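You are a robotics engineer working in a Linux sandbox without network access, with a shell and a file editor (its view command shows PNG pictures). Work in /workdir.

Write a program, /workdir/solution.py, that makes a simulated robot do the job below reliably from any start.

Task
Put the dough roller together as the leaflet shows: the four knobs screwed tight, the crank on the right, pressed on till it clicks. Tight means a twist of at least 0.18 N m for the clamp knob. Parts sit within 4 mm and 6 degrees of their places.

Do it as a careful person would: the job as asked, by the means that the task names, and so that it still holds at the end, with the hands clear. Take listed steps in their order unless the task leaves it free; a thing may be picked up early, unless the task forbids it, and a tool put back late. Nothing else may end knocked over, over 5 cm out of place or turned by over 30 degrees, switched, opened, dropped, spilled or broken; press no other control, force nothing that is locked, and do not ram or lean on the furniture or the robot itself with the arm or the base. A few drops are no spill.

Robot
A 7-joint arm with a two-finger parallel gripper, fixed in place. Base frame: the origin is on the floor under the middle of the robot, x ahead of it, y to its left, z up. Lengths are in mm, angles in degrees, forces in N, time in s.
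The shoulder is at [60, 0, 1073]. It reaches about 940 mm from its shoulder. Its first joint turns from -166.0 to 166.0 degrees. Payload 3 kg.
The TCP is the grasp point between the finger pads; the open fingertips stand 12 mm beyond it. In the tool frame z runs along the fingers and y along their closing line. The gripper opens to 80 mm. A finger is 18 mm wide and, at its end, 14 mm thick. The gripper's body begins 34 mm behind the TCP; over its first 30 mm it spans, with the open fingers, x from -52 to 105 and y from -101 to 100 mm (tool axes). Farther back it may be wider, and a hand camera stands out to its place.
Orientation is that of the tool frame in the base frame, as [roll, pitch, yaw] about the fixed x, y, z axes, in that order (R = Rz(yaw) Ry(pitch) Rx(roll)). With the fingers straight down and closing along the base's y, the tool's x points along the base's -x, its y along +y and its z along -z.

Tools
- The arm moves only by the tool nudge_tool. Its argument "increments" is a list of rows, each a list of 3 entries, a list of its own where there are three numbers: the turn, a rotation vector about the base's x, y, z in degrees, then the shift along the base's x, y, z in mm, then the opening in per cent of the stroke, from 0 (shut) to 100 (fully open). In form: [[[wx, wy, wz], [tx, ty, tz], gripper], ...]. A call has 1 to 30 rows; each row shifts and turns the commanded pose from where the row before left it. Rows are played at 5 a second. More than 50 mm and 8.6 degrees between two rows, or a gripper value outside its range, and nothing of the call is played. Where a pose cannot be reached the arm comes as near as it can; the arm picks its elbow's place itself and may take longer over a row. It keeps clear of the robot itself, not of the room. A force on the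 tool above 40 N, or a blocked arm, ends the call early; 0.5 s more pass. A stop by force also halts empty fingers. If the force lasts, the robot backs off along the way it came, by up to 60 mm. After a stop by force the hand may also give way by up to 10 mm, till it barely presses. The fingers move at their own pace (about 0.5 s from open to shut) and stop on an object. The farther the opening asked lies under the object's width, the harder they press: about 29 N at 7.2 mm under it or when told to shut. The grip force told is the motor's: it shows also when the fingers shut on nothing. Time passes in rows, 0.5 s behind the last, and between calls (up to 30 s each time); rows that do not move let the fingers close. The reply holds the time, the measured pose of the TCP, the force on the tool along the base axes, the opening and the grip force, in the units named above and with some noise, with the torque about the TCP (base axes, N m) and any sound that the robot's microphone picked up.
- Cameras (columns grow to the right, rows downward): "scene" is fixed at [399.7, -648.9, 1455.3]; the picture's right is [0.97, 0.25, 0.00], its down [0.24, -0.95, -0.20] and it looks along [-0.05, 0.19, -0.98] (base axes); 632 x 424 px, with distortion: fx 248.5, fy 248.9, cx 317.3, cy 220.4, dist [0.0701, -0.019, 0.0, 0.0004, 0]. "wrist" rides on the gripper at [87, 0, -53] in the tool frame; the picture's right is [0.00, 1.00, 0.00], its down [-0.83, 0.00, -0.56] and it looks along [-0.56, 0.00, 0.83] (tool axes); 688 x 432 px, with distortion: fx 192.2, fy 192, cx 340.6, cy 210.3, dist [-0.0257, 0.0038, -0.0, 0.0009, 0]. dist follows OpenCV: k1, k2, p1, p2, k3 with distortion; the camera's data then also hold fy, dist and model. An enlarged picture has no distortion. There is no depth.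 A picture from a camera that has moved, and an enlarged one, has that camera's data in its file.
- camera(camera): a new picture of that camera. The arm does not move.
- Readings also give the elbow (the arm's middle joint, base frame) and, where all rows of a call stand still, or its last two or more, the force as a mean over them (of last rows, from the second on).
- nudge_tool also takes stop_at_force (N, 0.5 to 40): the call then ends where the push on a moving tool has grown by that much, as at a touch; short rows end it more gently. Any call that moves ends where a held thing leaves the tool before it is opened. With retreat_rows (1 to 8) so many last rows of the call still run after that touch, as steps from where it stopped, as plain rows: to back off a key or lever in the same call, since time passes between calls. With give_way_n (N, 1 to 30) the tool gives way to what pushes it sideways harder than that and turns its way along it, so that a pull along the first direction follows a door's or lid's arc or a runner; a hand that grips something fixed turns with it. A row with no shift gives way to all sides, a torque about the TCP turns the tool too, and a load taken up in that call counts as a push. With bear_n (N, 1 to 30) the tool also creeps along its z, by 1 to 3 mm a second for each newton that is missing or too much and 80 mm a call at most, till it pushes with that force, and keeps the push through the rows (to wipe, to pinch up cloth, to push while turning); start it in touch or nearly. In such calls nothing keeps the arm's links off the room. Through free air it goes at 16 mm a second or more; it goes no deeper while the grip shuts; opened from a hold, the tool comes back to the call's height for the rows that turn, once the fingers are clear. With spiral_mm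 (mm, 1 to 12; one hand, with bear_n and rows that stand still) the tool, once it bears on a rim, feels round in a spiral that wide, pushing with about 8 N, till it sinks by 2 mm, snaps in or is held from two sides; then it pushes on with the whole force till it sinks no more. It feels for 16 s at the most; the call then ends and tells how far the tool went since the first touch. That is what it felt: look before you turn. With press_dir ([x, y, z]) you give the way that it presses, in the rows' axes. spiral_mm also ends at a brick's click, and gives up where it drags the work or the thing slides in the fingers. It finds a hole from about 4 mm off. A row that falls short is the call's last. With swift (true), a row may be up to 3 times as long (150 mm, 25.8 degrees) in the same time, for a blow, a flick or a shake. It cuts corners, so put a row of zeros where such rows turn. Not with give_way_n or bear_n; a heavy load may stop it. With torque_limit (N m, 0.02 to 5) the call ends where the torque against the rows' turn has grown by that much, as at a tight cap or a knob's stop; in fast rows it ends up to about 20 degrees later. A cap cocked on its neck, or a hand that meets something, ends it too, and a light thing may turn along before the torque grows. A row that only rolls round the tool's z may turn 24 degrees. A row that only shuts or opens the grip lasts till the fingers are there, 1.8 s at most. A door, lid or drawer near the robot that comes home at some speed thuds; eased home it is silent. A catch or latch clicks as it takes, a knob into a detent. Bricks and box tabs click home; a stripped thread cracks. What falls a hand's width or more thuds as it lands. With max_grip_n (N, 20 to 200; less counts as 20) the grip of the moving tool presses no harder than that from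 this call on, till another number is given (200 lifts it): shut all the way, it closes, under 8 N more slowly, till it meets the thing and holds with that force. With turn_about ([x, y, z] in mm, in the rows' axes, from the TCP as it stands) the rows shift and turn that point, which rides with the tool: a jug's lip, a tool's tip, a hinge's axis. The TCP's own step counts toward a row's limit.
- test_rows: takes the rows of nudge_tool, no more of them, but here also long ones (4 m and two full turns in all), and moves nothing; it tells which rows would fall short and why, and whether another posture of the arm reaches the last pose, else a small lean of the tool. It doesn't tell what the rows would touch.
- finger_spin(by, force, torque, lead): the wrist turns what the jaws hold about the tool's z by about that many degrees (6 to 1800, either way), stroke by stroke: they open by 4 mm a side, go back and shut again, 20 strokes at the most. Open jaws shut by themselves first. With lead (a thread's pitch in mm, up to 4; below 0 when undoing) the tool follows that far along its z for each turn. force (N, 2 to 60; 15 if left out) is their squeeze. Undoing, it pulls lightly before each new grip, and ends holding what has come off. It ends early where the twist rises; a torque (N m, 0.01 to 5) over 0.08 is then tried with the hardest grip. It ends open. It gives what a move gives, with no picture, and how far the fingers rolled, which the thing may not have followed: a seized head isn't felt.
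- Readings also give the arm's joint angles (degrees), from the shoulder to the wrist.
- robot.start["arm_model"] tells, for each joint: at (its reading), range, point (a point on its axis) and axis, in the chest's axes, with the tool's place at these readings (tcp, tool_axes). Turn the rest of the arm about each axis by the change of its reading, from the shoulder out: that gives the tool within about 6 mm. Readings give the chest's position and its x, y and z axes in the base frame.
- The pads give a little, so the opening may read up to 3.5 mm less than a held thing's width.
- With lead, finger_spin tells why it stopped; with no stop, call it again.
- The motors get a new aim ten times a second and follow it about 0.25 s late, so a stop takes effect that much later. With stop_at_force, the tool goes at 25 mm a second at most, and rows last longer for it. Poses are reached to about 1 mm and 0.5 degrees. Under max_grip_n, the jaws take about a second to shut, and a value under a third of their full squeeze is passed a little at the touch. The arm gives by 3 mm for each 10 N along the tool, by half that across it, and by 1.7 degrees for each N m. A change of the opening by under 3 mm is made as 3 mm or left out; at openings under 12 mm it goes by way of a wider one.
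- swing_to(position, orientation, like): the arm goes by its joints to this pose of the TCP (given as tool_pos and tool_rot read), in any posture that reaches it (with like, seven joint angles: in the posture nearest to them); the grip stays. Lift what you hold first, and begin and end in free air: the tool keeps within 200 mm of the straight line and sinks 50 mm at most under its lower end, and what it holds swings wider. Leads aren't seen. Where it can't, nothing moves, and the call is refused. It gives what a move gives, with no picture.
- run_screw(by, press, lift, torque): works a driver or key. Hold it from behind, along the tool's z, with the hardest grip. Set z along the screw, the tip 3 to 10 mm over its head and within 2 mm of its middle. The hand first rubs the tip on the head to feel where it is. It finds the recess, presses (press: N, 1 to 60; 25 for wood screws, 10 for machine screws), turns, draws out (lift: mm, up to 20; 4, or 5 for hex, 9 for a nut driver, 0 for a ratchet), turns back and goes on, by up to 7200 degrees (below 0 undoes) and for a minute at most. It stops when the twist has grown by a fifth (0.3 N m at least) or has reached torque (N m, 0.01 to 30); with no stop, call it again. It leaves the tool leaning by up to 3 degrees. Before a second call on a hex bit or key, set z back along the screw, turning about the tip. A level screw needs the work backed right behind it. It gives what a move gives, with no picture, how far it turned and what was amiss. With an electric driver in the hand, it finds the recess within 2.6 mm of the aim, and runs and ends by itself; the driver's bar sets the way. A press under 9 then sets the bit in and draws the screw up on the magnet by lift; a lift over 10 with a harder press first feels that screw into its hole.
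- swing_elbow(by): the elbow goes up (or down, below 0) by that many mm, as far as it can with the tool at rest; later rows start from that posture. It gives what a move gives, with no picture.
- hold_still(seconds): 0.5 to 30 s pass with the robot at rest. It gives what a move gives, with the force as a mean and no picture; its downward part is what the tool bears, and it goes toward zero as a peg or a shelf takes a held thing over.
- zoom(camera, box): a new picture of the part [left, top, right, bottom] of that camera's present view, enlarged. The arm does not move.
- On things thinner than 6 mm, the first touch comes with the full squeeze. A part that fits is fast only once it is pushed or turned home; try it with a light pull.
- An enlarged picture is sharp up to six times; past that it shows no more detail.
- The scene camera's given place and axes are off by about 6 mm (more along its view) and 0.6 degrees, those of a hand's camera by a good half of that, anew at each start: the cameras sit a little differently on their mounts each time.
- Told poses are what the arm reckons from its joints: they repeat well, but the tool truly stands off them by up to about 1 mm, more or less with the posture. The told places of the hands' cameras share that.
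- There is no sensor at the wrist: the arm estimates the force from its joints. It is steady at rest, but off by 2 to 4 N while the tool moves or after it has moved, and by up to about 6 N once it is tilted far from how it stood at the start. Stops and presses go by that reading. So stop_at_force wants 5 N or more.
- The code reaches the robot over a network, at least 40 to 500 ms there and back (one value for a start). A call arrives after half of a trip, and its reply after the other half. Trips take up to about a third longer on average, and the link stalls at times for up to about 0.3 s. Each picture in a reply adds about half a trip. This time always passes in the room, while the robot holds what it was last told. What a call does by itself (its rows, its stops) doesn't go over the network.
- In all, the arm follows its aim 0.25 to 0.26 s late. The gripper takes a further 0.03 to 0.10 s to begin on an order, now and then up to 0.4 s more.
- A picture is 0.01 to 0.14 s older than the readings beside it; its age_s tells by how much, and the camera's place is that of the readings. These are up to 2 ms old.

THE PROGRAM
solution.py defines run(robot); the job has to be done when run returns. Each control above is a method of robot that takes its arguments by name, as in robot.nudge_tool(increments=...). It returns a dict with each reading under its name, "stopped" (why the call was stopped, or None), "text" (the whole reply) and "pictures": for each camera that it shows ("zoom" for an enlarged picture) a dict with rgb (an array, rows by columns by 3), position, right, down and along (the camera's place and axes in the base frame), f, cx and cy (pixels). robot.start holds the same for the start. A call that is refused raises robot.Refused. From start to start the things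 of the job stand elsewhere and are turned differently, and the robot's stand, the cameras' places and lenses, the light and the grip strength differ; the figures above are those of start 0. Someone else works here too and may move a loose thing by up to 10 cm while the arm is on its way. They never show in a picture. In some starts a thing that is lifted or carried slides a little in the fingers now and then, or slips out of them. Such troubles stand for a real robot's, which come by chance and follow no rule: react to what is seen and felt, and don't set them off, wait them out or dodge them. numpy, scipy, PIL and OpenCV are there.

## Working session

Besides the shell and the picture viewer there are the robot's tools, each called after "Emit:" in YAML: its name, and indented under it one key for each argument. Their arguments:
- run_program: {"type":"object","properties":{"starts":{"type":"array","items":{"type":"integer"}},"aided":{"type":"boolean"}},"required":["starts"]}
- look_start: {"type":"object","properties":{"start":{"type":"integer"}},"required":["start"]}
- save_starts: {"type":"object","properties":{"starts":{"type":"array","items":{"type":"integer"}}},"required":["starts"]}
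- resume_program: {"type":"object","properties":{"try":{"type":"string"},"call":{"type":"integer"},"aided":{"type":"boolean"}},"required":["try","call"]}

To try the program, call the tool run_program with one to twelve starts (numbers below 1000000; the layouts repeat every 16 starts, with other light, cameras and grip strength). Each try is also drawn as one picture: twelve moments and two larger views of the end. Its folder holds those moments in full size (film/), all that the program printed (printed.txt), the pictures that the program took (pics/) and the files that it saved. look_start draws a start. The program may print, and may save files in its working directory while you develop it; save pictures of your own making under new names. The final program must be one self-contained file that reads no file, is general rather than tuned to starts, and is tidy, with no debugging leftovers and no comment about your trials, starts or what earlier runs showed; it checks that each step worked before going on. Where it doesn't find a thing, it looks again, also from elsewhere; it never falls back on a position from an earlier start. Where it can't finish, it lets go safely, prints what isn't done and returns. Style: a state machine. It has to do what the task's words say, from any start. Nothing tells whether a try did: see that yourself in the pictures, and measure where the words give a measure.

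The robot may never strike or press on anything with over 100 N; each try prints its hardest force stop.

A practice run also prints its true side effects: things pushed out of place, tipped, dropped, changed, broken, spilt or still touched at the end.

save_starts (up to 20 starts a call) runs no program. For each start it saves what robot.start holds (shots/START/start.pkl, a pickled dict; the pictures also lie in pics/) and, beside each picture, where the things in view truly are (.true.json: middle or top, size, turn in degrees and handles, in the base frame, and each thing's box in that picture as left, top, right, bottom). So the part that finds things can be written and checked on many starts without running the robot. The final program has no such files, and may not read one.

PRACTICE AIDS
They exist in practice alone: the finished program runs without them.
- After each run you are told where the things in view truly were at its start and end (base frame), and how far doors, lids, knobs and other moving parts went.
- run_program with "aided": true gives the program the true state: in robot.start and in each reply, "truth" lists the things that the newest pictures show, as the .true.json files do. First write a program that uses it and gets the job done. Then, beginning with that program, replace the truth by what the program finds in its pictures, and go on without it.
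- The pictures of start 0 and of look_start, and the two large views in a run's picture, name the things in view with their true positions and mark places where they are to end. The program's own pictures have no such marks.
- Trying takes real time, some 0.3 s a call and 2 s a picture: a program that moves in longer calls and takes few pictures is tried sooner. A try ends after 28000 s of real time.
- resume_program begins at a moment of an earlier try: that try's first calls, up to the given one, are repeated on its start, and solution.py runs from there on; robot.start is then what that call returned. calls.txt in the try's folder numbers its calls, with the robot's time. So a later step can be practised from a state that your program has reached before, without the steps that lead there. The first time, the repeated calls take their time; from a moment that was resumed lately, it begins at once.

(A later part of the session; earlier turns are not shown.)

```bash
cd /workdir && ls -la . src dev runs && cat build.py && cat src/a_geometry.py src/b_parts.py
```

```text
.:
total 68
drwxr-xr-x  8 agent agent  4096 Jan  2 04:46 .
drwxr-xr-x 22 root  root   4096 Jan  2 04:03 ..
-rw-r--r--  1 agent agent   352 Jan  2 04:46 build.py
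drwxr-xr-x  3 agent agent  4096 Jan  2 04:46 dev
-rw-r--r--  1 agent agent   481 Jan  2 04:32 mont.py
drwxr-xr-x  2 agent agent  4096 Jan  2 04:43 pics
drwxr-xr-x  8 agent agent  4096 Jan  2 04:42 runs
drwxr-xr-x 18 agent agent  4096 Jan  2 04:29 shots
-rw-r--r--  1 agent agent 28080 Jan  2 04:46 solution.py
drwxr-xr-x  2 agent agent  4096 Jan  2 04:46 src
drwxr-xr-x  3 agent agent  4096 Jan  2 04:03 start0

dev:
total 72
drwxr-xr-x 3 agent agent  4096 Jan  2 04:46 .
drwxr-xr-x 8 agent agent  4096 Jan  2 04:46 ..
drwxr-xr-x 2 agent agent  4096 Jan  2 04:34 __pycache__
-rw-r--r-- 1 agent agent 28080 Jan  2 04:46 core.py
-rw-r--r-- 1 agent agent  1976 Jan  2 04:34 explore.py
-rw-r--r-- 1 agent agent   913 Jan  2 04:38 handview.py
-rw-r--r-- 1 agent agent  2284 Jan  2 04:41 m1.py
-rw-r--r-- 1 agent agent  1198 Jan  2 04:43 m2.py
-rw-r--r-- 1 agent agent  3064 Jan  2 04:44 m3.py
-rw-r--r-- 1 agent agent  6922 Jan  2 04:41 meas.py
-rw-r--r-- 1 agent agent   683 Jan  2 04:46 t_ik.py

runs:
total 32
drwxr-xr-x 8 agent agent 4096 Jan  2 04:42 .
drwxr-xr-x 8 agent agent 4096 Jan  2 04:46 ..
drwxr-xr-x 4 agent agent 4096 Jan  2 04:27 001_start0
drwxr-xr-x 4 agent agent 4096 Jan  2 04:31 003_start0
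drwxr-xr-x 4 agent agent 4096 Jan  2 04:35 004_start6
drwxr-xr-x 4 agent agent 4096 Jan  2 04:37 005_start10
drwxr-xr-x 4 agent agent 4096 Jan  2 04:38 006_start10
drwxr-xr-x 4 agent agent 4096 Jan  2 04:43 007_start1

src:
total 44
drwxr-xr-x 2 agent agent 4096 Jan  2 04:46 .
drwxr-xr-x 8 agent agent 4096 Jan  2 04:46 ..
-rw-r--r-- 1 agent agent 8514 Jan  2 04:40 a_geometry.py
-rw-r--r-- 1 agent agent 5435 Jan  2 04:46 b_parts.py
-rw-r--r-- 1 agent agent 7484 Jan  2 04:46 c_vision.py
-rw-r--r-- 1 agent agent 6647 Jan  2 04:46 d_arm.py
"""build.py [extra.py ...]: concatenates src/*.py (and extras) into solution.py; core.py is without extras"""
import sys,glob
core=''.join(open(f).read() for f in sorted(glob.glob('/workdir/src/[a-z]_*.py')))
open('/workdir/dev/core.py','w').write(core)
open('/workdir/solution.py','w').write(core+''.join('\n\n'+open(f).read() for f in sys.argv[1:]))
import itertools

import cv2
import numpy as np
from scipy.spatial.transform import Rotation

# --------------------------------------------------------------------------
# Poses (4 x 4 matrices; mm and degrees)
# --------------------------------------------------------------------------

X, Y, Z = np.eye(3)


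def unit(v):
    return np.asarray(v, float) / np.linalg.norm(v)


def turn(axis, degrees):
    return Rotation.from_rotvec(np.asarray(axis, float) * degrees, degrees=True).as_matrix()


def rotvec(R):
    return Rotation.from_matrix(R).as_rotvec(degrees=True)


def pose(p=(0, 0, 0), R=np.eye(3)):
    T = np.eye(4)
    T[:3, :3], T[:3, 3] = R, p
    return T


def inv(T):
    return pose(-T[:3, :3].T @ T[:3, 3], T[:3, :3].T)


def apply(T, P):
    return np.asarray(P, float) @ T[:3, :3].T + T[:3, 3]


def shifted(T, d):
    return pose(T[:3, 3] + d, T[:3, :3])


def heading(v):
    return np.degrees(np.arctan2(v[1], v[0]))


def angle_between(a, b):
    return np.degrees(np.arccos(np.clip(unit(a) @ unit(b), -1, 1)))


def swing(a, b):
    """The least rotation that takes direction a to direction b."""
    axis = np.cross(a, b)
    return turn(unit(axis), angle_between(a, b)) if np.linalg.norm(axis) > 1e-9 else np.eye(3)


def ring(count):
    a = (np.arange(count) + 0.5) * 2 * np.pi / count
    return np.cos(a)[:, None], np.sin(a)[:, None]


def spread(lo, hi, step):
    count = max(1, int(round(abs(hi - lo) / step)))
    return lo + (np.arange(count) + 0.5) * (hi - lo) / count


# --------------------------------------------------------------------------
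# Shapes: solids to hide and bump into, edges to fit, skin to match in colour
# --------------------------------------------------------------------------

class Shape:
    def __init__(self, name, step=3.0):
        self.name, self.step = name, step
        self.boxes, self.cylinders, self.flanks = [], [], []
        self.edges = np.zeros((0, 14))      # point, tangent, two face normals, weight, group
        self.skin = np.zeros((0, 7))        # point, normal, colour

    def add_edges(self, P, T, n1, n2, weight):
        rows = np.zeros((len(P), 14))
        rows[:, :3], rows[:, 3:6], rows[:, 6:9], rows[:, 9:12], rows[:, 12] = P, T, n1, n2, weight
        rows[:, 13] = self.edges[-1, 13] + 1 if len(self.edges) else 0
        self.edges = np.vstack([self.edges, rows])

    def add_skin(self, P, N, colour):
        rows = np.zeros((len(P), 7))
        rows[:, :3], rows[:, 3:6], rows[:, 6] = P, N, colour
        self.skin = np.vstack([self.skin, rows])

    def line(self, a, b, n1, n2, weight=1.0):
        a, b = np.array(a, float), np.array(b, float)
        s = spread(0, 1, self.step / np.linalg.norm(b - a))[:, None]
        self.add_edges(a + s * (b - a), unit(b - a), n1, n2, weight)

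    def circle(self, centre, normal, radius, weight=1.0, rim=False, step=None):
        """A circle on a face; a rim is also seen from the side."""
        u = np.roll(np.abs(normal), 1)
        v = np.cross(normal, u)
        c, s = ring(int(2 * np.pi * radius / (step or self.step)) + 4)
        out = c * u + s * v
        self.add_edges(centre + radius * out, c * v - s * u, normal, out if rim else normal, weight)

    def box(self, lo, hi, colour=None, weight=1.0, foot=None):
        """A box; foot is the weight of its lowest edges if they differ."""
        ends = np.array([lo, hi], float)
        self.boxes.append(ends)
        for k, (i, j) in enumerate(((1, 2), (2, 0), (0, 1))):
            for a, b in itertools.product((0, 1), repeat=2):
                pts = ends.copy()
                pts[:, i], pts[:, j] = ends[a, i], ends[b, j]
                w = foot if foot is not None and pts[1, 2] == ends[0, 2] else weight
                if w:
                    self.line(*pts, np.eye(3)[i] * (2 * a - 1), np.eye(3)[j] * (2 * b - 1), w)
            grid = np.array(list(itertools.product(spread(*ends[:, i], 2 * self.step),
                                                   spread(*ends[:, j], 2 * self.step))))
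            for side in (0, 1):
                P = np.zeros((len(grid), 3))
                P[:, k], P[:, [i, j]] = ends[side, k], grid
                self.add_skin(P, np.eye(3)[k] * (2 * side - 1), -1 if colour is None else colour)

    def cylinder(self, a, b, radius, colour=None, weight=1.0, rims=(1.0, 1.0)):
        """A cylinder from a to b along one of the axes."""
        a, b = np.array(a, float), np.array(b, float)
        axis = unit(b - a)
        self.cylinders.append((a, b, radius))
        if weight:
            self.flanks.append((a, b, radius, weight))
        u = np.roll(np.abs(axis), 1)
        c, s = ring(max(6, int(np.pi * radius / self.step)))
        out = c * u + s * np.cross(axis, u)
        colour = -1 if colour is None else colour
        for t in spread(0, 1, 2 * self.step / np.linalg.norm(b - a)):
            self.add_skin(a + t * (b - a) + radius * out, out, colour)
        for end, normal, w in ((a, -axis, rims[0]), (b, axis, rims[1])):
            for r in spread(0, radius, 1.5 * self.step):
                self.add_skin(end + r * out, normal, colour)
            if w:
                self.circle(end, normal, radius, w, rim=True)

    def cut(self, centre, axis, radius):
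        """Takes the edges and the skin away where a round groove or hole runs."""
        def outside(P):
            return np.linalg.norm(np.cross(P[:, :3] - centre, axis), axis=1) > radius
        self.edges = self.edges[outside(self.edges)]
        self.skin[~outside(self.skin), 6] = -1

    def outline(self, eye):
        """Edge points that face the eye: points, tangents, weights, outward normals, groups."""
        E = self.edges
        look = eye - E[:, :3]
        look /= np.linalg.norm(look, axis=1)[:, None]
        f1, f2 = (look * E[:, 6:9]).sum(1), (look * E[:, 9:12]).sum(1)
        border = (f1 > 0.03) != (f2 > 0.03)
        out = np.where(border[:, None], E[:, 6:9] + E[:, 9:12], 0)
        rows = [np.c_[E[:, :6], E[:, 12] * np.where(border, 1, 0.7), out, E[:, 13]][np.maximum(f1, f2) > 0.03]]
        for k, (a, b, radius, weight) in enumerate(self.flanks):
            axis = unit(b - a)
            d = eye - a - axis * ((eye - a) @ axis)
            far = np.linalg.norm(d)
            if far > 1.3 * radius:
                c = radius / far
                s = spread(0, 1, self.step / np.linalg.norm(b - a))[:, None]
                for side in (-1, 1):
                    n = (c * d + side * np.sqrt(1 - c * c) * np.cross(axis, d)) / far
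                    rest = np.r_[axis, weight, n, -1 - k]
                    rows.append(np.c_[a + s * (b - a) + radius * n, np.tile(rest, (len(s), 1))])
        return np.vstack(rows)

    def hides(self, eye, P, grow):
        """Which points lie in or behind the solids, these grown by so much."""
        D = P - eye
        D = np.where(np.abs(D) < 1e-9, 1e-9, D)
        hidden = np.zeros(len(P), bool)
        for lo, hi in self.boxes:
            t0, t1 = (lo - grow - eye) / D, (hi + grow - eye) / D
            near, far = np.minimum(t0, t1).max(1), np.maximum(t0, t1).min(1)
            hidden |= (near < far) & (near < 1) & (far > 0)
        for a, b, radius in self.cylinders:
            length = np.linalg.norm(b - a)
            axis = (b - a) / length
            e0, de = (eye - a) @ axis, D @ axis
            t0, t1 = (-grow - e0) / de, (length + grow - e0) / de
            o, d = eye - a - e0 * axis, D - de[:, None] * axis
            dd, od = (d * d).sum(1) + 1e-9, d @ o
            disc = od * od - dd * (o @ o - (radius + grow) ** 2)
            root = np.sqrt(np.maximum(disc, 0))
            near = np.maximum(np.minimum(t0, t1), (-od - root) / dd)
            far = np.minimum(np.maximum(t0, t1), (-od + root) / dd)
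            hidden |= (disc > 0) & (near < far) & (near < 1) & (far > 0)
        return hidden

    def distance(self, P):
        """How far each point is from the solids; below zero inside."""
        best = np.full(len(P), np.inf)
        gaps = [np.maximum(lo - P, P - hi) for lo, hi in self.boxes]
        for a, b, radius in self.cylinders:
            length = np.linalg.norm(b - a)
            along = (P - a) @ (b - a) / length
            across = np.sqrt(np.maximum(((P - a) ** 2).sum(1) - along ** 2, 0))
            gaps.append(np.c_[across - radius, np.maximum(-along, along - length)])
        for g in gaps:
            best = np.minimum(best, np.linalg.norm(np.maximum(g, 0), axis=1) + np.minimum(g.max(1), 0))
        return best


# --------------------------------------------------------------------------
# The dough roller's parts and the things around them
# --------------------------------------------------------------------------

RED, CREAM, BLACK, STEEL, WOOD, BRASS, PAPER = range(7)

WALL_X, STUD_Y = 88.0, 27.0         # the studs stand at +-WALL_X, +-STUD_Y in the frame
SHAFT_Z, STUD_TOP = 74.5, 144.0     # heights over the frame's foot
TALL_H, TOP_H, KNOB_H = 42.0, 20.0, 20.0
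BOARD_H = 8.0
COLLAR_X, SHAFT_END = 103.0, 117.0  # along the drive roller, from its middle
CRANK_THROW, HUB_LENGTH = 56.0, 20.3


def make_frame():
    """Origin under its middle, the label at -y, so that its right side is +x."""
    s = Shape("frame", 4.0)
    s.box((-109.8, -69.8, 2), (109.8, 69.8, 18.3), RED, weight=0.4, foot=0.15)
    s.boxes[0] = np.array([(-110, -70, 2.0), (110, 70, 18.3)])
    for x in (-WALL_X, WALL_X):
        s.box((x - 7.9, -37.8, 21.2), (x + 7.9, 37.8, SHAFT_Z), RED, foot=0.4)
        s.cut((x, 0, SHAFT_Z), X, 7.0)
        for y in (-STUD_Y, STUD_Y):
            s.cylinder((x, y, SHAFT_Z), (x, y, STUD_TOP - 1), 3.87, weight=0.3, rims=(0, 0))
            s.circle(np.array([x, y, STUD_TOP]), Z, 3.0, step=1.2)
    label = (np.abs(s.skin[:, 0]) < 63) & (np.abs(s.skin[:, 1] + 54) < 11) & (s.skin[:, 5] > 0)
    s.skin = s.skin[~label]
    for y in (-59.5, -48.5):
        s.add_skin(np.c_[spread(-58, 58, 2.0), np.full((58, 2), (y, 21.3))], Z, CREAM)
    corners = [(-60.2, -61.3, 21.3), (60.2, -61.3, 21.3), (60.2, -46.8, 21.3), (-60.2, -46.8, 21.3)]
    for k in range(4):
        s.line(corners[k - 1], corners[k], Z, Z, 2.0)
    return s


def make_roller(name, drive):
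    """Along x; the drive roller has its collar and its long end at +x."""
    s = Shape(name, 3.0)
    s.cylinder((-76.4, 0, 0), (76.4, 0, 0), 20.0, STEEL, rims=(2.0, 2.0))
    s.cylinder((-98.4, 0, 0), (-78, 0, 0), 6.0, STEEL, weight=0.4, rims=(2.0, 0))
    if drive:
        s.cylinder((78, 0, 0), (99.2, 0, 0), 6.0, STEEL, weight=0.4, rims=(0, 0))
        s.cylinder((99.2, 0, 0), (COLLAR_X, 0, 0), 9.6, BRASS, rims=(2.0, 2.0))
        s.cylinder((COLLAR_X, 0, 0), (SHAFT_END - 0.8, 0, 0), 6.0, STEEL, weight=0.4, rims=(0, 2.0))
    else:
        s.cylinder((78, 0, 0), (98.4, 0, 0), 6.0, STEEL, weight=0.4, rims=(0, 2.0))
    return s


def make_block(name, height, colour, grooves):
    """Origin in its middle, its length along y; grooves tells on which of its z faces they run."""
    s, h = Shape(name, 2.5), height / 2 - 0.1
    s.box((-7.9, -37.85, -h), (7.9, 37.85, h), colour)
    for side in grooves:
        s.cut((0, 0, side * h), X, 7.0)
        a = np.radians(spread(0, 180, 22.5))[:, None]
        for face in (-1, 1):
            s.line((-7.9, face * 6.5, side * h), (7.9, face * 6.5, side * h), side * Z, side * Z, 0.7)
            s.add_edges(face * 7.9 * X + side * h * Z + 6.4 * (np.cos(a) * Y - side * np.sin(a) * Z),
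                        np.sin(a) * Y + side * np.cos(a) * Z, face * X, face * X, 1.0)
    for y in (-STUD_Y, STUD_Y):
        on_face = np.abs(s.skin[:, 5]) > 0.5
        s.skin[on_face & (np.hypot(s.skin[:, 0], s.skin[:, 1] - y) < 5.8), 6] = -1
        for side in (-1, 1):
            s.circle(np.array([0, y, side * h]), side * Z, 4.6, 1.5, step=1.8)
    return s


def make_knob():
    """Origin in its middle; the threaded hole opens towards -z."""
    s = Shape("knob", 1.6)
    s.cylinder((0, 0, -4.5), (0, 0, 8.5), 12.5, BLACK, rims=(0.6, 0.6))
    s.cylinder((0, 0, -10), (0, 0, -4.5), 8.5, BLACK, weight=0.3, rims=(0.3, 0))
    s.circle(10 * Z, Z, 11.3)
    s.circle(-10 * Z, -Z, 4.2)
    return s


def make_crank():
    """Origin in the socket's mouth, z along hub and handle, x along the arm."""
    s = Shape("crank", 2.0)
    s.cylinder((0, 0, 0), (0, 0, HUB_LENGTH), 12.0, STEEL)
    s.circle(np.zeros(3), -Z, 7.0, 0.5)
    s.box((11, -7.3, 14.2), (63.7, 7.3, 19.0), STEEL)
    s.cylinder((CRANK_THROW, 0, 30), (CRANK_THROW, 0, 68), 9.95, WOOD, rims=(0, 0))
    s.cylinder((CRANK_THROW, 0, 68), (CRANK_THROW, 0, 70.5), 8.6, WOOD, weight=0, rims=(0, 0.6))
    s.cylinder((CRANK_THROW, 0, 19), (CRANK_THROW, 0, 30), 8.0, WOOD, weight=0, rims=(0, 0))
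    return s


def make_board():
    """The parts board with the peg and the rest for the crank."""
    s = Shape("board", 6.0)
    s.box((-105, -125, 0), (105, 125, BOARD_H - 0.5), WOOD, foot=0.3)
    s.step = 1.5
    s.cylinder((75, 30, BOARD_H), (75, 30, 20), 5.0, rims=(0, 1.0))
    s.box((63, 80, BOARD_H), (87, 92, 22), foot=0)
    return s


def make_hand(opening):
    """The gripper in the tool frame."""
    s, y = Shape("hand"), opening / 2
    for lo, hi in (((-9, y, -9), (9, y + 14.5, 12)), ((-10, y + 5, -24), (10, y + 22, -9)),
                   ((-10.5, y, -34), (10.5, y + 26.5, -24))):
        s.boxes += [np.array([lo, hi]), np.array([hi, lo]) * (1, -1, 1)]
    s.boxes = [np.sort(b, axis=0) for b in s.boxes]
    for lo, hi in (((-20, -102, -55), (20, 102, -34)), ((-27, -104, -80), (27, 104, -55)),
                   ((-32, -104, -145), (32, 104, -80)), ((-54, -24, -92), (-25, 24, -47))):
        s.boxes.append(np.array([lo, hi], float))
    return s


FRAME = make_frame()
DRIVE, PLAIN = make_roller("drive roller", True), make_roller("plain roller", False)
TALL = make_block("tall block", TALL_H, CREAM, (-1, 1))
TOP = make_block("top block", TOP_H, RED, (-1,))
KNOB, CRANK, BOARD = make_knob(), make_crank(), make_board()
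```

```bash
cd /workdir && cat src/c_vision.py src/d_arm.py
```

```text
# --------------------------------------------------------------------------
# Pictures, and fitting shapes to the edges in them
# --------------------------------------------------------------------------

def camera_pose(picture):
    axes = np.c_[picture["right"], picture["down"], picture["along"]]
    return pose(picture["position"], Rotation.from_matrix(axes).as_matrix())


def sample(image, uv):
    uv = np.asarray(uv, np.float32)
    return cv2.remap(image, uv[..., 0], uv[..., 1], cv2.INTER_LINEAR, borderMode=cv2.BORDER_REPLICATE)


class View:
    """A picture without distortion. cover lists (shape, pose) of what rides with the camera."""

    def __init__(self, picture, correction=np.eye(4), tool=None, cover=()):
        self.rgb, self.tool, self.cover = picture["rgb"], tool, list(cover)
        self.told = camera_pose(picture)
        self.cam = self.told @ correction
        self.f, self.centre = picture["f"], np.array([picture["cx"], picture["cy"]])
        lab = cv2.cvtColor(self.rgb.astype(np.float32) / 255, cv2.COLOR_RGB2Lab)
        self.lab = cv2.GaussianBlur(lab * np.float32([1, 1.6, 1.6]), (0, 0), 0.8)

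    @property
    def eye(self):
        return self.cam[:3, 3]

    def project(self, P):
        q = apply(inv(self.cam), P)
        depth = np.maximum(q[..., 2], 1.0)
        return self.centre + self.f * q[..., :2] / depth[..., None], depth

    def on_plane(self, uv, height):
        rays = np.c_[(np.atleast_2d(uv) - self.centre) / self.f, np.ones(len(np.atleast_2d(uv)))]
        rays = rays @ self.cam[:3, :3].T
        return self.eye + rays * ((height - self.eye[2]) / np.minimum(rays[:, 2], -1e-3))[:, None]

    def shows(self, P, others=(), border=4):
        """Which points lie in the picture and behind none of the other things."""
        uv = self.project(P)[0]
        seen = ((uv > border) & (uv < np.array(self.rgb.shape[1::-1]) - border - 1)).all(1)
        for shape, T in [*self.cover, *others]:
            back = inv(T)
            seen[seen] = ~shape.hides(apply(back, self.eye), apply(back, P[seen]), 0.6)
        return seen


class Edges:
    """The edge points of a posed shape that a view shows."""

    def __init__(self, view, shape, T, others=()):
        eye = apply(inv(T), view.eye)
        E = shape.outline(eye)
        E = E[~shape.hides(eye, E[:, :3], -0.5)]
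        self.all_weight = E[:, 6].sum()
        E = E[view.shows(apply(T, E[:, :3]), others)]
        self.view, self.P, self.weight = view, apply(T, E[:, :3]), E[:, 6]
        self.uv, self.depth = view.project(self.P)
        t = view.project(self.P + 0.1 * E[:, 3:6] @ T[:3, :3].T)[0] - self.uv
        length = np.linalg.norm(t, axis=1) + 1e-9
        self.weight = self.weight * np.clip(length * self.depth / (0.07 * view.f), 0.1, 1)
        self.tangent = t / length[:, None]
        self.normal = self.tangent[:, ::-1] * (-1, 1)
        self.mm = self.depth / view.f       # the size of a pixel

    def search(self, reach):
        """The way to the best edge within reach (mm), across each point, and its strength (0 to 1)."""
        if not len(self.P):
            return np.zeros(0), np.zeros(0)
        span = max(2.5, reach / self.mm.mean())
        s = np.arange(-np.ceil(span) - 1, np.ceil(span) + 1.1, 0.5)
        line = self.uv[:, None] + s[:, None] * self.normal[:, None]
        profile = sum(sample(self.view.lab, line + k * self.tangent[:, None]) for k in (-1.5, 0, 1.5)) / 3
        step, s = np.linalg.norm(profile[:, 4:] - profile[:, :-4], axis=2), s[3:-3]
        a, b, c = step[:, :-2], step[:, 1:-1], step[:, 2:]
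        merit = ((b >= c) & (b > a)) * np.sqrt(b) * np.exp(-0.7 * (s / span) ** 2)
        rows, best = np.arange(len(merit)), merit.argmax(1)
        a, b, c = a[rows, best], b[rows, best], c[rows, best]
        found = merit[rows, best] > 0
        offset = s[best] + 0.25 * (a - c) / np.minimum(a - 2 * b + c, -1e-6)
        return np.where(found, offset, 0) * self.mm, found * np.clip((b - 1.5) / 5, 0, 1)

    def directions(self):
        """For each point the direction in space whose component moves it across its edge."""
        q = apply(inv(self.view.cam), self.P)
        return np.c_[self.normal, -(self.normal * q[:, :2]).sum(1) / self.depth] @ self.view.cam[:3, :3].T


def robust_step(J, r, weight, scale, stiffness, offset):
    d = np.zeros(J.shape[1])
    for _ in range(5):
        w = weight / (1 + ((r - J @ d) / scale) ** 2) ** 2
        d = np.linalg.solve(J.T @ (J * w[:, None]) + stiffness, J.T @ (w * r) - stiffness @ offset)
    return d


def stiffness_of(sigmas, axes=np.eye(3)):
    """From how far a pose may be off: three sigmas in mm, three in degrees, along the given axes."""
    k = np.diag(1 / np.r_[sigmas[:3], np.radians(sigmas[3:])] ** 2)
    both = np.kron(np.eye(2), axes)
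    return both @ k @ both.T


def moved(T, d):
    return pose(T[:3, 3] + d[:3], Rotation.from_rotvec(d[3:6]).as_matrix() @ T[:3, :3])


def difference(T, start):
    return np.r_[T[:3, 3] - start[:3, 3], np.radians(rotvec(T[:3, :3] @ start[:3, :3].T))]


def fit(shape, start, views, stiffness, others=(), reaches=(4, 3, 2, 1.2, 0.8, 0.8)):
    """Moves a shape from start until its edges lie on those in the views."""
    T = start
    for reach in reaches:
        J, r, w = [], [], []
        for view in views:
            e = Edges(view, shape, T, others)
            offset, strength = e.search(reach)
            m = e.directions()
            J.append(np.c_[m, np.cross(e.P - T[:3, 3], m)])
            r.append(offset)
            w.append(strength * e.weight / (0.6 + 2 * e.mm ** 2))
        if not sum(map(len, r)):
            break
        T = moved(T, robust_step(np.vstack(J), np.concatenate(r), np.concatenate(w), 0.4 * reach + 0.1,
                                 stiffness, difference(T, start)))
    return T


def edge_support(shape, T, views, others=()):
    """The share of the edges in view that the pictures bear out, and the share that is in view."""
    hit = seen = total = 1e-6
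    for view in views:
        e = Edges(view, shape, T, others)
        offset, strength = e.search(1.0)
        hit += (e.weight * strength * np.exp(-0.5 * (offset / (0.3 + 0.7 * e.mm)) ** 2)).sum()
        seen, total = seen + e.weight.sum(), total + e.all_weight
    return hit / (seen + 1e-3), seen / (total + 1e-3)


def calibrate(views, T, correction):
    """Finds how the hand's camera sits on its mount, from views of the frame; also the frame's pose."""
    start, stiffness = T, np.zeros((12, 12))
    stiffness[:6, :6] = stiffness_of((20, 20, 20, 0.002, 0.002, 10))
    stiffness[6:, 6:] = stiffness_of((5, 5, 5, 0.5, 0.5, 0.5))
    for reach in (7, 6, 5, 4, 3, 2, 1.5, 1, 1, 1):
        J, r, w = [], [], []
        for view in views:
            view.cam = view.told @ correction
            e = Edges(view, FRAME, T)
            offset, strength = e.search(reach)
            m, axes = e.directions(), view.cam[:3, :3]
            J.append(np.c_[m, np.cross(e.P - T[:3, 3], m), -m @ axes, -np.cross(e.P - view.eye, m) @ axes])
            r.append(offset)
            w.append(strength * e.weight)
        d = robust_step(np.vstack(J), np.concatenate(r), np.concatenate(w), 0.4 * reach + 0.1, stiffness,
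                        np.r_[difference(T, start), difference(correction, np.eye(4))])
        T, correction = moved(T, d), correction @ moved(np.eye(4), d[6:])
    for view in views:
        view.cam = view.told @ correction
    return T, correction


# --------------------------------------------------------------------------
# The arm
# --------------------------------------------------------------------------

UPPER_ARM, FOREARM = np.array([82.5, 0, 316]), np.array([-82.5, 0, 384])
WRIST_TO_TCP = np.array([-88.0, 0, 207])
STROKE = 80.0


def pointing_down(yaw, tilt=0.0):
    """Tool axes with the camera looking towards yaw; tilt lifts the camera and draws the fingers back."""
    return turn(Z, yaw) @ np.diag([-1.0, 1, -1]) @ turn(Y, tilt)


class Arm:
    def __init__(self, robot):
        self.robot = robot
        model = robot.start["arm_model"]
        self.shoulder = np.add(robot.start["chest position"], model["point"][0])
        self.limits = np.array(model["range"])
        self.take(robot.start)
        self.opening = self.width
        picture = robot.start["pictures"]["wrist"]
        self.mount = inv(self.tool) @ camera_pose(picture)
        self.lens, self.correction = picture, np.eye(4)

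    def take(self, reply):
        self.reply = reply
        self.tool = pose(reply["tool_pos"], Rotation.from_euler("xyz", reply["tool_rot"], degrees=True).as_matrix())
        self.joints, self.width = np.array(reply["joint angles"]), reply["gripper_width"]
        self.force = np.array(reply["contact_force"])
        return reply

    def azimuth(self, p):
        return heading(p - self.shoulder)

    def links(self, q):
        """The wrist's middle and the tool's pose at these joint angles."""
        R = turn(Z, q[0]) @ turn(Y, q[1]) @ turn(Z, q[2])
        elbow = self.shoulder + R @ UPPER_ARM
        R = R @ turn(Y, q[3])
        wrist = elbow + R @ FOREARM
        R = R @ turn(Z, q[4]) @ turn(Y, q[5])
        return wrist, pose(wrist + R @ WRIST_TO_TCP, R @ turn(Z, q[6]))

    def posture(self, T, near=None):
        """Easy joint angles for a tool pose and how awkward they are, or (None, inf) if out of reach."""
        q7 = np.radians(np.tile(np.arange(self.limits[6, 0] + 6, self.limits[6, 1] - 5, 4.0), 2))
        branch = np.repeat([1, -1], len(q7) // 2)
        c, s, z6 = np.cos(q7)[:, None], np.sin(q7)[:, None], T[:3, 2]
        x6, y6 = c * T[:3, 0] - s * T[:3, 1], s * T[:3, 0] + c * T[:3, 1]
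        d = T[:3, 3] - WRIST_TO_TCP[2] * z6 - WRIST_TO_TCP[0] * x6 - self.shoulder
        a, b = np.linalg.norm(UPPER_ARM), np.linalg.norm(FOREARM)
        bend = ((d * d).sum(1) - a * a - b * b) / (2 * a * b)
        if bend.min() > 0.98:
            return None, np.inf
        q4 = np.arccos(np.clip(bend, -1, 1)) + np.radians(angle_between(UPPER_ARM, FOREARM))
        c, s = np.cos(q4), np.sin(q4)
        vx = c * UPPER_ARM[0] - s * UPPER_ARM[2] + FOREARM[0]
        vz = s * UPPER_ARM[0] + c * UPPER_ARM[2] + FOREARM[2]
        dx, dz = (d * x6).sum(1), d @ z6
        lean = vz / np.hypot(dx, dz)
        q6 = np.arctan2(-dx, dz) + branch * np.arccos(np.clip(lean, -1, 1))
        z4 = np.cos(q6)[:, None] * z6 - np.sin(q6)[:, None] * x6
        x4 = (d - vz[:, None] * z4) / vx[:, None]
        y4 = np.cross(z4, x4)
        q5 = np.arctan2(-(y6 * x4).sum(1), (y6 * y4).sum(1))
        z3 = c[:, None] * z4 - s[:, None] * x4
        ahead = np.where((z3[:, :2] * d[:, :2]).sum(1) >= 0, 1, -1)
        q1, q2 = np.arctan2(ahead * z3[:, 1], ahead * z3[:, 0]), ahead * np.arccos(np.clip(z3[:, 2], -1, 1))
        y2 = np.c_[-np.sin(q1), np.cos(q1), 0 * q1]
        q3 = np.arctan2((np.cross(y2, y4) * z3).sum(1), (y2 * y4).sum(1))
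        q = np.degrees(np.c_[q1, q2, q3, q4, q5, (q6 + np.pi / 2) % (2 * np.pi) - np.pi / 2, q7])
        room = np.minimum(q - self.limits[:, 0], self.limits[:, 1] - q)
        room[:, 3] = np.minimum(room[:, 3], q[:, 3] - 33)
        cost = (np.clip(1 - room / 25, 0, None) ** 2).sum(1) * 3 + (q[:, 2] / 70) ** 2 + (q[:, 4] / 120) ** 2
        cost[(bend > 0.98) | (np.abs(lean) > 1) | (room.min(1) < 5) | (y4[:, 2] ** 2 > 0.6)] = np.inf
        best = np.argmin(cost if near is None else cost + (((q - near) / 40) ** 2).sum(1))
        return (q[best], cost[best]) if np.isfinite(cost[best]) else (None, np.inf)

    def row(self, turn_by=(0, 0, 0), shift=(0, 0, 0)):
        return [list(map(float, turn_by)), list(map(float, shift)), float(np.clip(self.opening / STROKE * 100, 0, 100))]

    def play(self, rows, **options):
        return self.take(self.robot.nudge_tool(increments=rows, **options))

    def line(self, T, step=40.0, rest=0, **options):
        """Goes straight to T; true if nothing stopped it."""
        d = difference(T, self.tool)
        shift, spin = d[:3], np.degrees(d[3:])
        count = int(np.clip(np.ceil(max(np.linalg.norm(shift) / step, np.linalg.norm(spin) / 8)), 1, 30 - rest))
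        return not self.play([self.row(spin / count, shift / count)] * count + [self.row()] * rest, **options)["stopped"]

    def settle(self, T, within=0.25):
        """Takes out what is left of the way to T."""
        for _ in range(3):
            d = difference(T, self.tool)
            if np.linalg.norm(d[:3]) < within and np.degrees(np.linalg.norm(d[3:])) < within:
                break
            self.line(T, rest=1)

    def swing(self, T, q):
        angles = Rotation.from_matrix(T[:3, :3]).as_euler("xyz", degrees=True)
        reply = self.robot.swing_to(position=T[:3, 3].tolist(), orientation=angles.tolist(), like=q.tolist())
        return not self.take(reply)["stopped"]

    def grip(self, opening, **options):
        self.opening = opening
        self.play([self.row()] * 2, **options)

    def look(self, P, margin=12.0, cover=()):
        """An enlarged picture from the hand's camera that takes in the points P."""
        q = apply(inv(self.tool @ self.mount @ self.correction), P)
        depth = np.maximum(q[:, 2:], 20)
        uv = self.lens["f"] * q[:, :2] / depth
        uv *= 1 + self.lens["dist"][0] * np.minimum((uv ** 2).sum(1, keepdims=True) / self.lens["f"] ** 2, 4)
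        uv += (self.lens["cx"], self.lens["cy"])
        size = np.array(self.lens["rgb"].shape[1::-1])
        pad = margin * self.lens["f"] / depth
        lo, hi = np.clip((uv - pad).min(0), 0, size), np.clip((uv + pad).max(0), 0, size)
        half = size / 2 * np.clip(((hi - lo) / size).max(), 1 / 6, 1)
        middle = np.clip((lo + hi) / 2, half, size - half)
        box = np.clip(np.round(np.r_[middle - half, middle + half]), 0, np.r_[size, size])
        picture = self.robot.zoom(camera="wrist", box=box.astype(int).tolist())["pictures"]["zoom"]
        tool = camera_pose(picture) @ inv(self.mount)
        riders = [(make_hand(self.width), np.eye(4)), *cover]
        return View(picture, self.correction, tool, [(shape, tool @ T) for shape, T in riders])
```

View /workdir/start0/pics/000_scene.png

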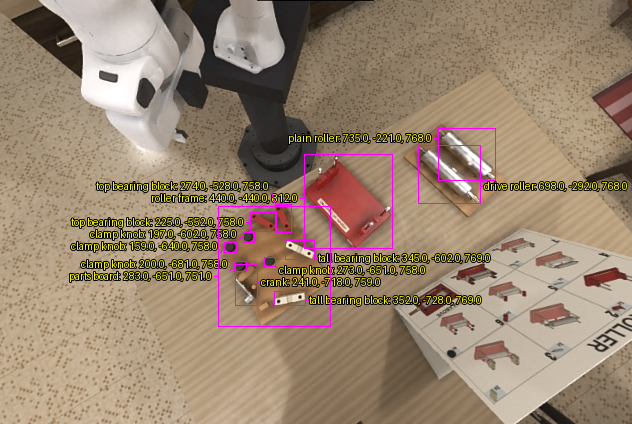

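```bash
cd /workdir && ls shots/0 shots/0/pics && python3 - <<'E'
import json,glob,pickle
d=json.load(open(glob.glob('shots/0/pics/*scene*.true.json')[0]))
print(json.dumps(d)[:2500])
s=pickle.load(open('shots/0/start.pkl','rb'))
print(s.keys()); print({k:(v if k!='rgb' else v.shape) for k,v in s['pictures']['scene'].items()})
print(s['text'])
E
cat mont.py; cat dev/explore.py; cat runs/007_start1/printed.txt | tail -30
```

```text
shots/0:
pics
start.pkl

shots/0/pics:
000_scene.json
000_scene.png
000_scene.true.json
000_wrist.json
000_wrist.png
000_wrist.true.json
{"time_s": 0.0, "things": [{"name": "roller frame", "centre": [440.0, -440.0, 812.0], "size": [220.0, 140.0, 144.0], "yaw": -34.0, "tilt": 0, "foot_top_z": [740.0, 884.0], "box": [304, 154, 392, 248]}, {"name": "drive roller", "centre": [698.0, -292.0, 768.0], "size": [40.0, 40.0, 216.0], "yaw": -124.0, "tilt": 90, "foot_top_z": [747.0, 789.0], "box": [418, 145, 480, 203]}, {"name": "plain roller", "centre": [735.0, -221.0, 768.0], "size": [40.0, 40.0, 198.0], "yaw": -124.0, "tilt": 90, "foot_top_z": [747.0, 789.0], "box": [438, 128, 495, 180]}, {"name": "tall bearing block", "centre": [345.0, -602.0, 769.0], "size": [16.0, 76.0, 42.0], "yaw": 80.0, "tilt": 0, "foot_top_z": [748.0, 790.0], "box": [285, 240, 314, 259]}, {"name": "top bearing block", "centre": [274.0, -528.0, 758.0], "size": [16.0, 76.0, 20.0], "yaw": -141.0, "tilt": 0, "foot_top_z": [748.0, 768.0], "box": [275, 204, 291, 232]}, {"name": "tall bearing block", "centre": [352.0, -728.0, 769.0], "size": [16.0, 76.0, 42.0], "yaw": 115.0, "tilt": 0, "foot_top_z": [748.0, 790.0], "box": [274, 291, 305, 305]}, {"name": "top bearing block", "centre": [225.0, -552.0, 758.0], "size": [16.0, 76.0, 20.0], "yaw": -105.0, "tilt": 0, "foot_top_z": [748.0, 768.0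], "box": [250, 212, 276, 231]}, {"name": "clamp knob", "centre": [197.0, -602.0, 758.0], "size": [26.0, 26.0, 20.0], "yaw": -135.0, "tilt": 0, "foot_top_z": [748.0, 768.0], "box": [243, 232, 254, 242]}, {"name": "clamp knob", "centre": [159.0, -640.0, 758.0], "size": [26.0, 26.0, 20.0], "yaw": -135.0, "tilt": 0, "foot_top_z": [748.0, 768.0], "box": [224, 242, 236, 252]}, {"name": "clamp knob", "centre": [273.0, -651.0, 758.0], "size": [26.0, 26.0, 20.0], "yaw": -180.0, "tilt": 0, "foot_top_z": [748.0, 768.0], "box": [264, 257, 275, 266]}, {"name": "clamp knob", "centre": [200.0, -681.0, 758.0], "size": [26.0, 26.0, 20.0], "yaw": -135.0, "tilt": 0, "foot_top_z": [748.0, 768.0], "box": [234, 261, 246, 271]}, {"name": "crank", "centre": [241.0, -718.0, 759.0], "size": [78.0, 24.0, 72.0], "yaw": 149.0, "tilt": 90, "foot_top_z": [745.0, 773.0], "box": [235, 264, 257, 305]}, {"name": "parts board", "centre": [283.0, -651.0, 751.0], "size": [210.0, 250.0, 22.0], "yaw": -135.0, "tilt": 0, "foot_top_z": [740.0, 762.0], "box": [218, 206, 330, 326]}]}
dict_keys(['stopped', 'text', 't', 'tool_pos', 'tool_rot', 'contact_force', 'wrist_torque', 'gripper_width', 'grip_force', 'joint angles', 'elbow', 'chest position', 'chest axes', 'pictures', 'arm_model'])
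{'position': array([ 399.7, -648.9, 1455.3]), 'right': array([0.9694, 0.2456, 0.    ]), 'down': array([ 0.2407, -0.9501, -0.1986]), 'along': array([-0.0488,  0.1925, -0.9801]), 'f': 248.5, 'cx': 317.3, 'cy': 220.4, 'fy': 248.9, 'dist': array([ 0.0701, -0.019 ,  0.    ,  0.0004,  0.    ]), 'model': 'radial', 'age_s': 0.049, 'rgb': (424, 632, 3)}
t: 0.0
tool_pos: [115.6, -432.3, 1042.7]
tool_rot: [-180.0, 0.0, -180.0]
contact_force: [0.0, 0.0, 0.0]
wrist_torque: [0.01, 0.01, -0.01]
gripper_width: 79.9
grip_force: 0.1
joint angles: [-80.7, -17.3, -1.9, 141.8, -0.6, 55.5, -82.2]
elbow: [54.9, 15.0, 1399.2]
chest position: [-0.1, -0.1, 1073.0]
chest axes: [[1.0, 0.0, 0.0], [0.0, 1.0, 0.0], [0.0, 0.0, 1.0]]
import sys
from PIL import Image
def mont(files,out,cols=2,w=688):
    ims=[Image.open(f).convert('RGB') for f in files]
    ims=[im.resize((w,int(im.height*w/im.width)),Image.LANCZOS) for im in ims]
    h=max(i.height for i in ims); rows=(len(ims)+cols-1)//cols
    W=Image.new('RGB',(w*cols,h*rows))
    for k,im in enumerate(ims): W.paste(im,((k%cols)*w,(k//cols)*h))
    W.save(out)
if __name__=='__main__':
    mont(sys.argv[4:],sys.argv[1],int(sys.argv[2]),int(sys.argv[3]))
import numpy as np, time, os, pickle
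from scipy.spatial.transform import Rotation as Rot
def rotm(r): return Rot.from_euler('xyz',r['tool_rot'],degrees=True).as_matrix()
def down(yaw,tilt=0):
    c,s=np.cos(np.radians(yaw)),np.sin(np.radians(yaw))
    R=np.array([[-c,-s,0],[-s,c,0],[0,0,-1.]])
    return R@Rot.from_euler('y',-tilt,degrees=True).as_matrix()   # tilt>0: fingers point forward, camera... 
class A:
    def __init__(s,robot): s.r=robot; s.last=robot.start; s.g=100; s.log=[]; s.yaw=0
    def move(s,p,R,via=None,**kw):
        p0=np.array(s.last['tool_pos']); R0=rotm(s.last)
        w=Rot.from_matrix(R@R0.T).as_rotvec(degrees=True); d=np.array(p)-p0
        n=int(max(1,np.ceil(np.linalg.norm(d)/45),np.ceil(np.linalg.norm(w)/8)))
        s.last=s.r.nudge_tool(increments=[[list(w/n),list(d/n),s.g]]*n+[[[0,0,0],[0,0,0],s.g]],**kw)
        e=np.array(s.last['tool_pos'])-p
        print('move',np.round(p,1),'err',np.round(e,1),round(np.degrees(Rot.from_matrix(R@rotm(s.last).T).magnitude()),1),s.last['joint angles'],s.last['t'],s.last['stopped'])
    def look(s,target,yaw,tilt,dist,half,tag='',off=-0.1):
        R=down(yaw,tilt)
        d=np.array([off,0,1.]); d/=np.linalg.norm(d)
        cam=np.array(target)-R@d*dist
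        s.move(cam-R@np.array([87,0,-53.]),R)
        s.zoom(target,half,tag)
    def zoom(s,target,half,tag=''):
        R=rotm(s.last); p=np.array(s.last['tool_pos'])
        q=R.T@(np.array(target)-p)-np.array([87,0,-53.])
        x=q[1]; y=-0.827*q[0]-0.562*q[2]; z=-0.562*q[0]+0.827*q[2]
        u=340.6+192*x/z; v=210.3+192*y/z; h=192*half/z
        s.box([int(max(0,u-h*1.59)),int(max(0,v-h)),int(min(688,u+h*1.59)),int(min(432,v+h))],tag)
    def box(s,b,tag='',cam='wrist'):
        r=s.r.zoom(camera=cam,box=b)
        s.log.append(dict(tag=tag,pic=r['pictures']['zoom'],p=s.last['tool_pos'],rot=s.last['tool_rot'],w=s.last['gripper_width'],q=s.last['joint angles']))
    def save(s): pickle.dump(s.log,open('log.pkl','wb'))
[{'name': 'leaflet', 'centre': [43.0, 839.0, 873.0], 'size': [420.0, 193.0, 265.0], 'yaw': -2.0, 'tilt': 0, 'foot_top_z': [740.0, 1005.0]}]
move [ 210.8  417.4 1007.7] err [-0.  -0.3 -0.7] 0.2 [71.6, -13.1, -1.4, 143.4, -0.4, 49.5, 82.6] 1.2 None
move [ 148.4  413.1 1015.2] err [-0.4  0.5  0.9] 0.2 [88.1, -25.6, -11.7, 160.0, -11.1, 25.6, 7.9] 4.7 None
move [179.3 557.4 974.1] err [ 0.7  0.  -0.9] 0.1 [92.1, 22.0, -16.1, 101.8, 5.5, 77.1, -4.0] 6.7 None
move [  93.2  442.6 1007.7] err [0.2 0.5 1.3] 0.1 [97.1, -13.4, -11.3, 143.1, -3.5, 50.0, -79.5] 10.2 None
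move [ 139.4  371.2 1007.7] err [-0.2 -0.4 -0.1] 0.1 [104.3, -27.6, -26.7, 153.9, -15.1, 52.1, -168.2] 13.6 None
move [ 152.  430. 1012.] err [0.7 0.  0.1] 0.3 [90.5, -14.4, -12.6, 143.5, -3.7, 50.7, -87.1] 17.1 None
move [-208.1  474.2  943.9] err [-1.1 -0.6  0.2] 0.3 [114.7, 9.2, 5.0, 127.1, -1.5, 43.8, -82.3] 19.9 None
move [-173.8  558.1  943.9] err [ 1.2 -0.2  0.8] 0.2 [118.5, 18.1, -6.2, 114.2, 2.6, 47.7, -1.8] 23.4 None
move [-89.9 523.8 943.9] err [ 0.3  0.5 -0.8] 0.2 [124.3, 9.8, -18.5, 127.1, 4.7, 43.6, 79.9] 27.0 None
move [-155.8  496.1  924.7] err [-0.5 -0.4 -0.8] 0.3 [127.8, 11.1, -14.3, 128.3, 4.0, 41.2, 88.0] 28.4 None
move [-278.9  436.8  943.9] err [ 99.7  47.3 -15.3] 139.3 [150.2, 12.2, -34.0, 128.4, 10.2, 42.0, 118.8] 30.3 None
move [-257.2  524.9  943.9] err [-0.1  1.   0.2] 0.3 [127.5, 19.6, -6.8, 112.0, 3.2, 48.4, -2.3] 34.8 None
move [-169.1  503.2  943.9] err [-0.4 -0.1  0.1] 0.2 [133.7, 11.0, -19.4, 125.5, 5.2, 44.1, 79.9] 38.2 None
move [-230.3  466.2  924.7] err [-0.5 -1.   0.2] 0.2 [132.9, 11.9, -10.9, 127.0, 3.3, 41.1, 88.6] 40.0 None
move [-224.  470. 1018.] err [0.6 0.5 0.3] 0.6 [122.7, 3.6, -1.6, 122.2, -0.6, 54.3, 0.3] 43.5 None
move [ 425.6  439.2 1020. ] err [ 1.2 -0.1 -0.4] 0.3 [89.2, 9.4, -40.5, 117.1, 7.5, 56.1, -4.6] 47.3 None
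move [574.4 598.4 917.9] err [-0.5 -0.3  0.3] 0.2 [62.7, 60.5, -27.1, 50.9, 24.6, 73.2, -8.2] 49.5 None
move [492.6 503.2 876.2] err [-0.5 -0.1  0.4] 0.2 [78.0, 33.3, -28.7, 111.9, 32.0, 26.3, -21.3] 51.5 None
move [548.6 528.7 887.6] err [ 0.  -0.1 -0.5] 0.4 [59.8, 43.3, -16.2, 83.5, 13.6, 55.4, -89.6] 54.8 None
move [509.5 562.4 887.6] err [-0.5 -0.2 -0.8] 0.4 [82.4, 51.2, -42.1, 82.2, 36.5, 60.9, 63.8] 60.0 None
move [506.2 544.8 887.6] err [-0.3 -0.2  0.7] 0.4 [79.4, 45.8, -36.6, 87.6, 30.9, 57.1, 24.4] 62.3 None
move [ 447.   494.4 1016.4] err [ 0.2 -0.9 -0. ] 0.4 [86.1, 20.2, -38.0, 104.9, 14.6, 59.5, -9.4] 64.5 None
move [ 415.6  446.8 1004.5] err [ 0.3  0.3 -0.4] 0.2 [79.1, 9.1, -28.4, 118.6, 5.1, 53.4, -73.9] 67.4 None
move [ 408.3  452.5 1004.5] err [ 0.4  0.5 -0.1] 0.2 [94.2, 10.9, -43.3, 118.5, 9.3, 53.7, 64.2] 72.1 None
move [513. 341. 908.] err [-0.2 -0.2 -0.1] 0.4 [73.1, 20.2, -36.7, 122.6, 17.7, 42.8, -12.2] 74.5 None
move [425.1 274.9 881. ] err [-1.   0.2  0.5] 0.2 [78.7, 3.8, -40.0, 152.5, 8.6, 14.5, -6.2] 76.1 None
```

```bash
cd /workdir && python3 - <<'E'
import json,glob,numpy as np
for k in range(16):
    d=json.load(open(glob.glob(f'shots/{k}/pics/*scene*.true.json')[0]))
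    L=d if isinstance(d,list) else d.get('things',d)
    print('--',k)
    for t in L:
        p=t.get('middle') or t.get('top')
        r=np.hypot(p[0]-60,p[1]); az=np.degrees(np.arctan2(p[1],p[0]-60))
        print('  ',t['name'][:18].ljust(18),p,'r%d az%d'%(r,az),{kk:v for kk,v in t.items() if kk in('turn','turn_deg','yaw','tilt')})
    if k==0: print(L[0])
    if k>=1: break
E
```

```text
-- 0Traceback (most recent call last):
  File "<stdin>", line 8, in <module>
TypeError: 'NoneType' object is not subscriptable
```

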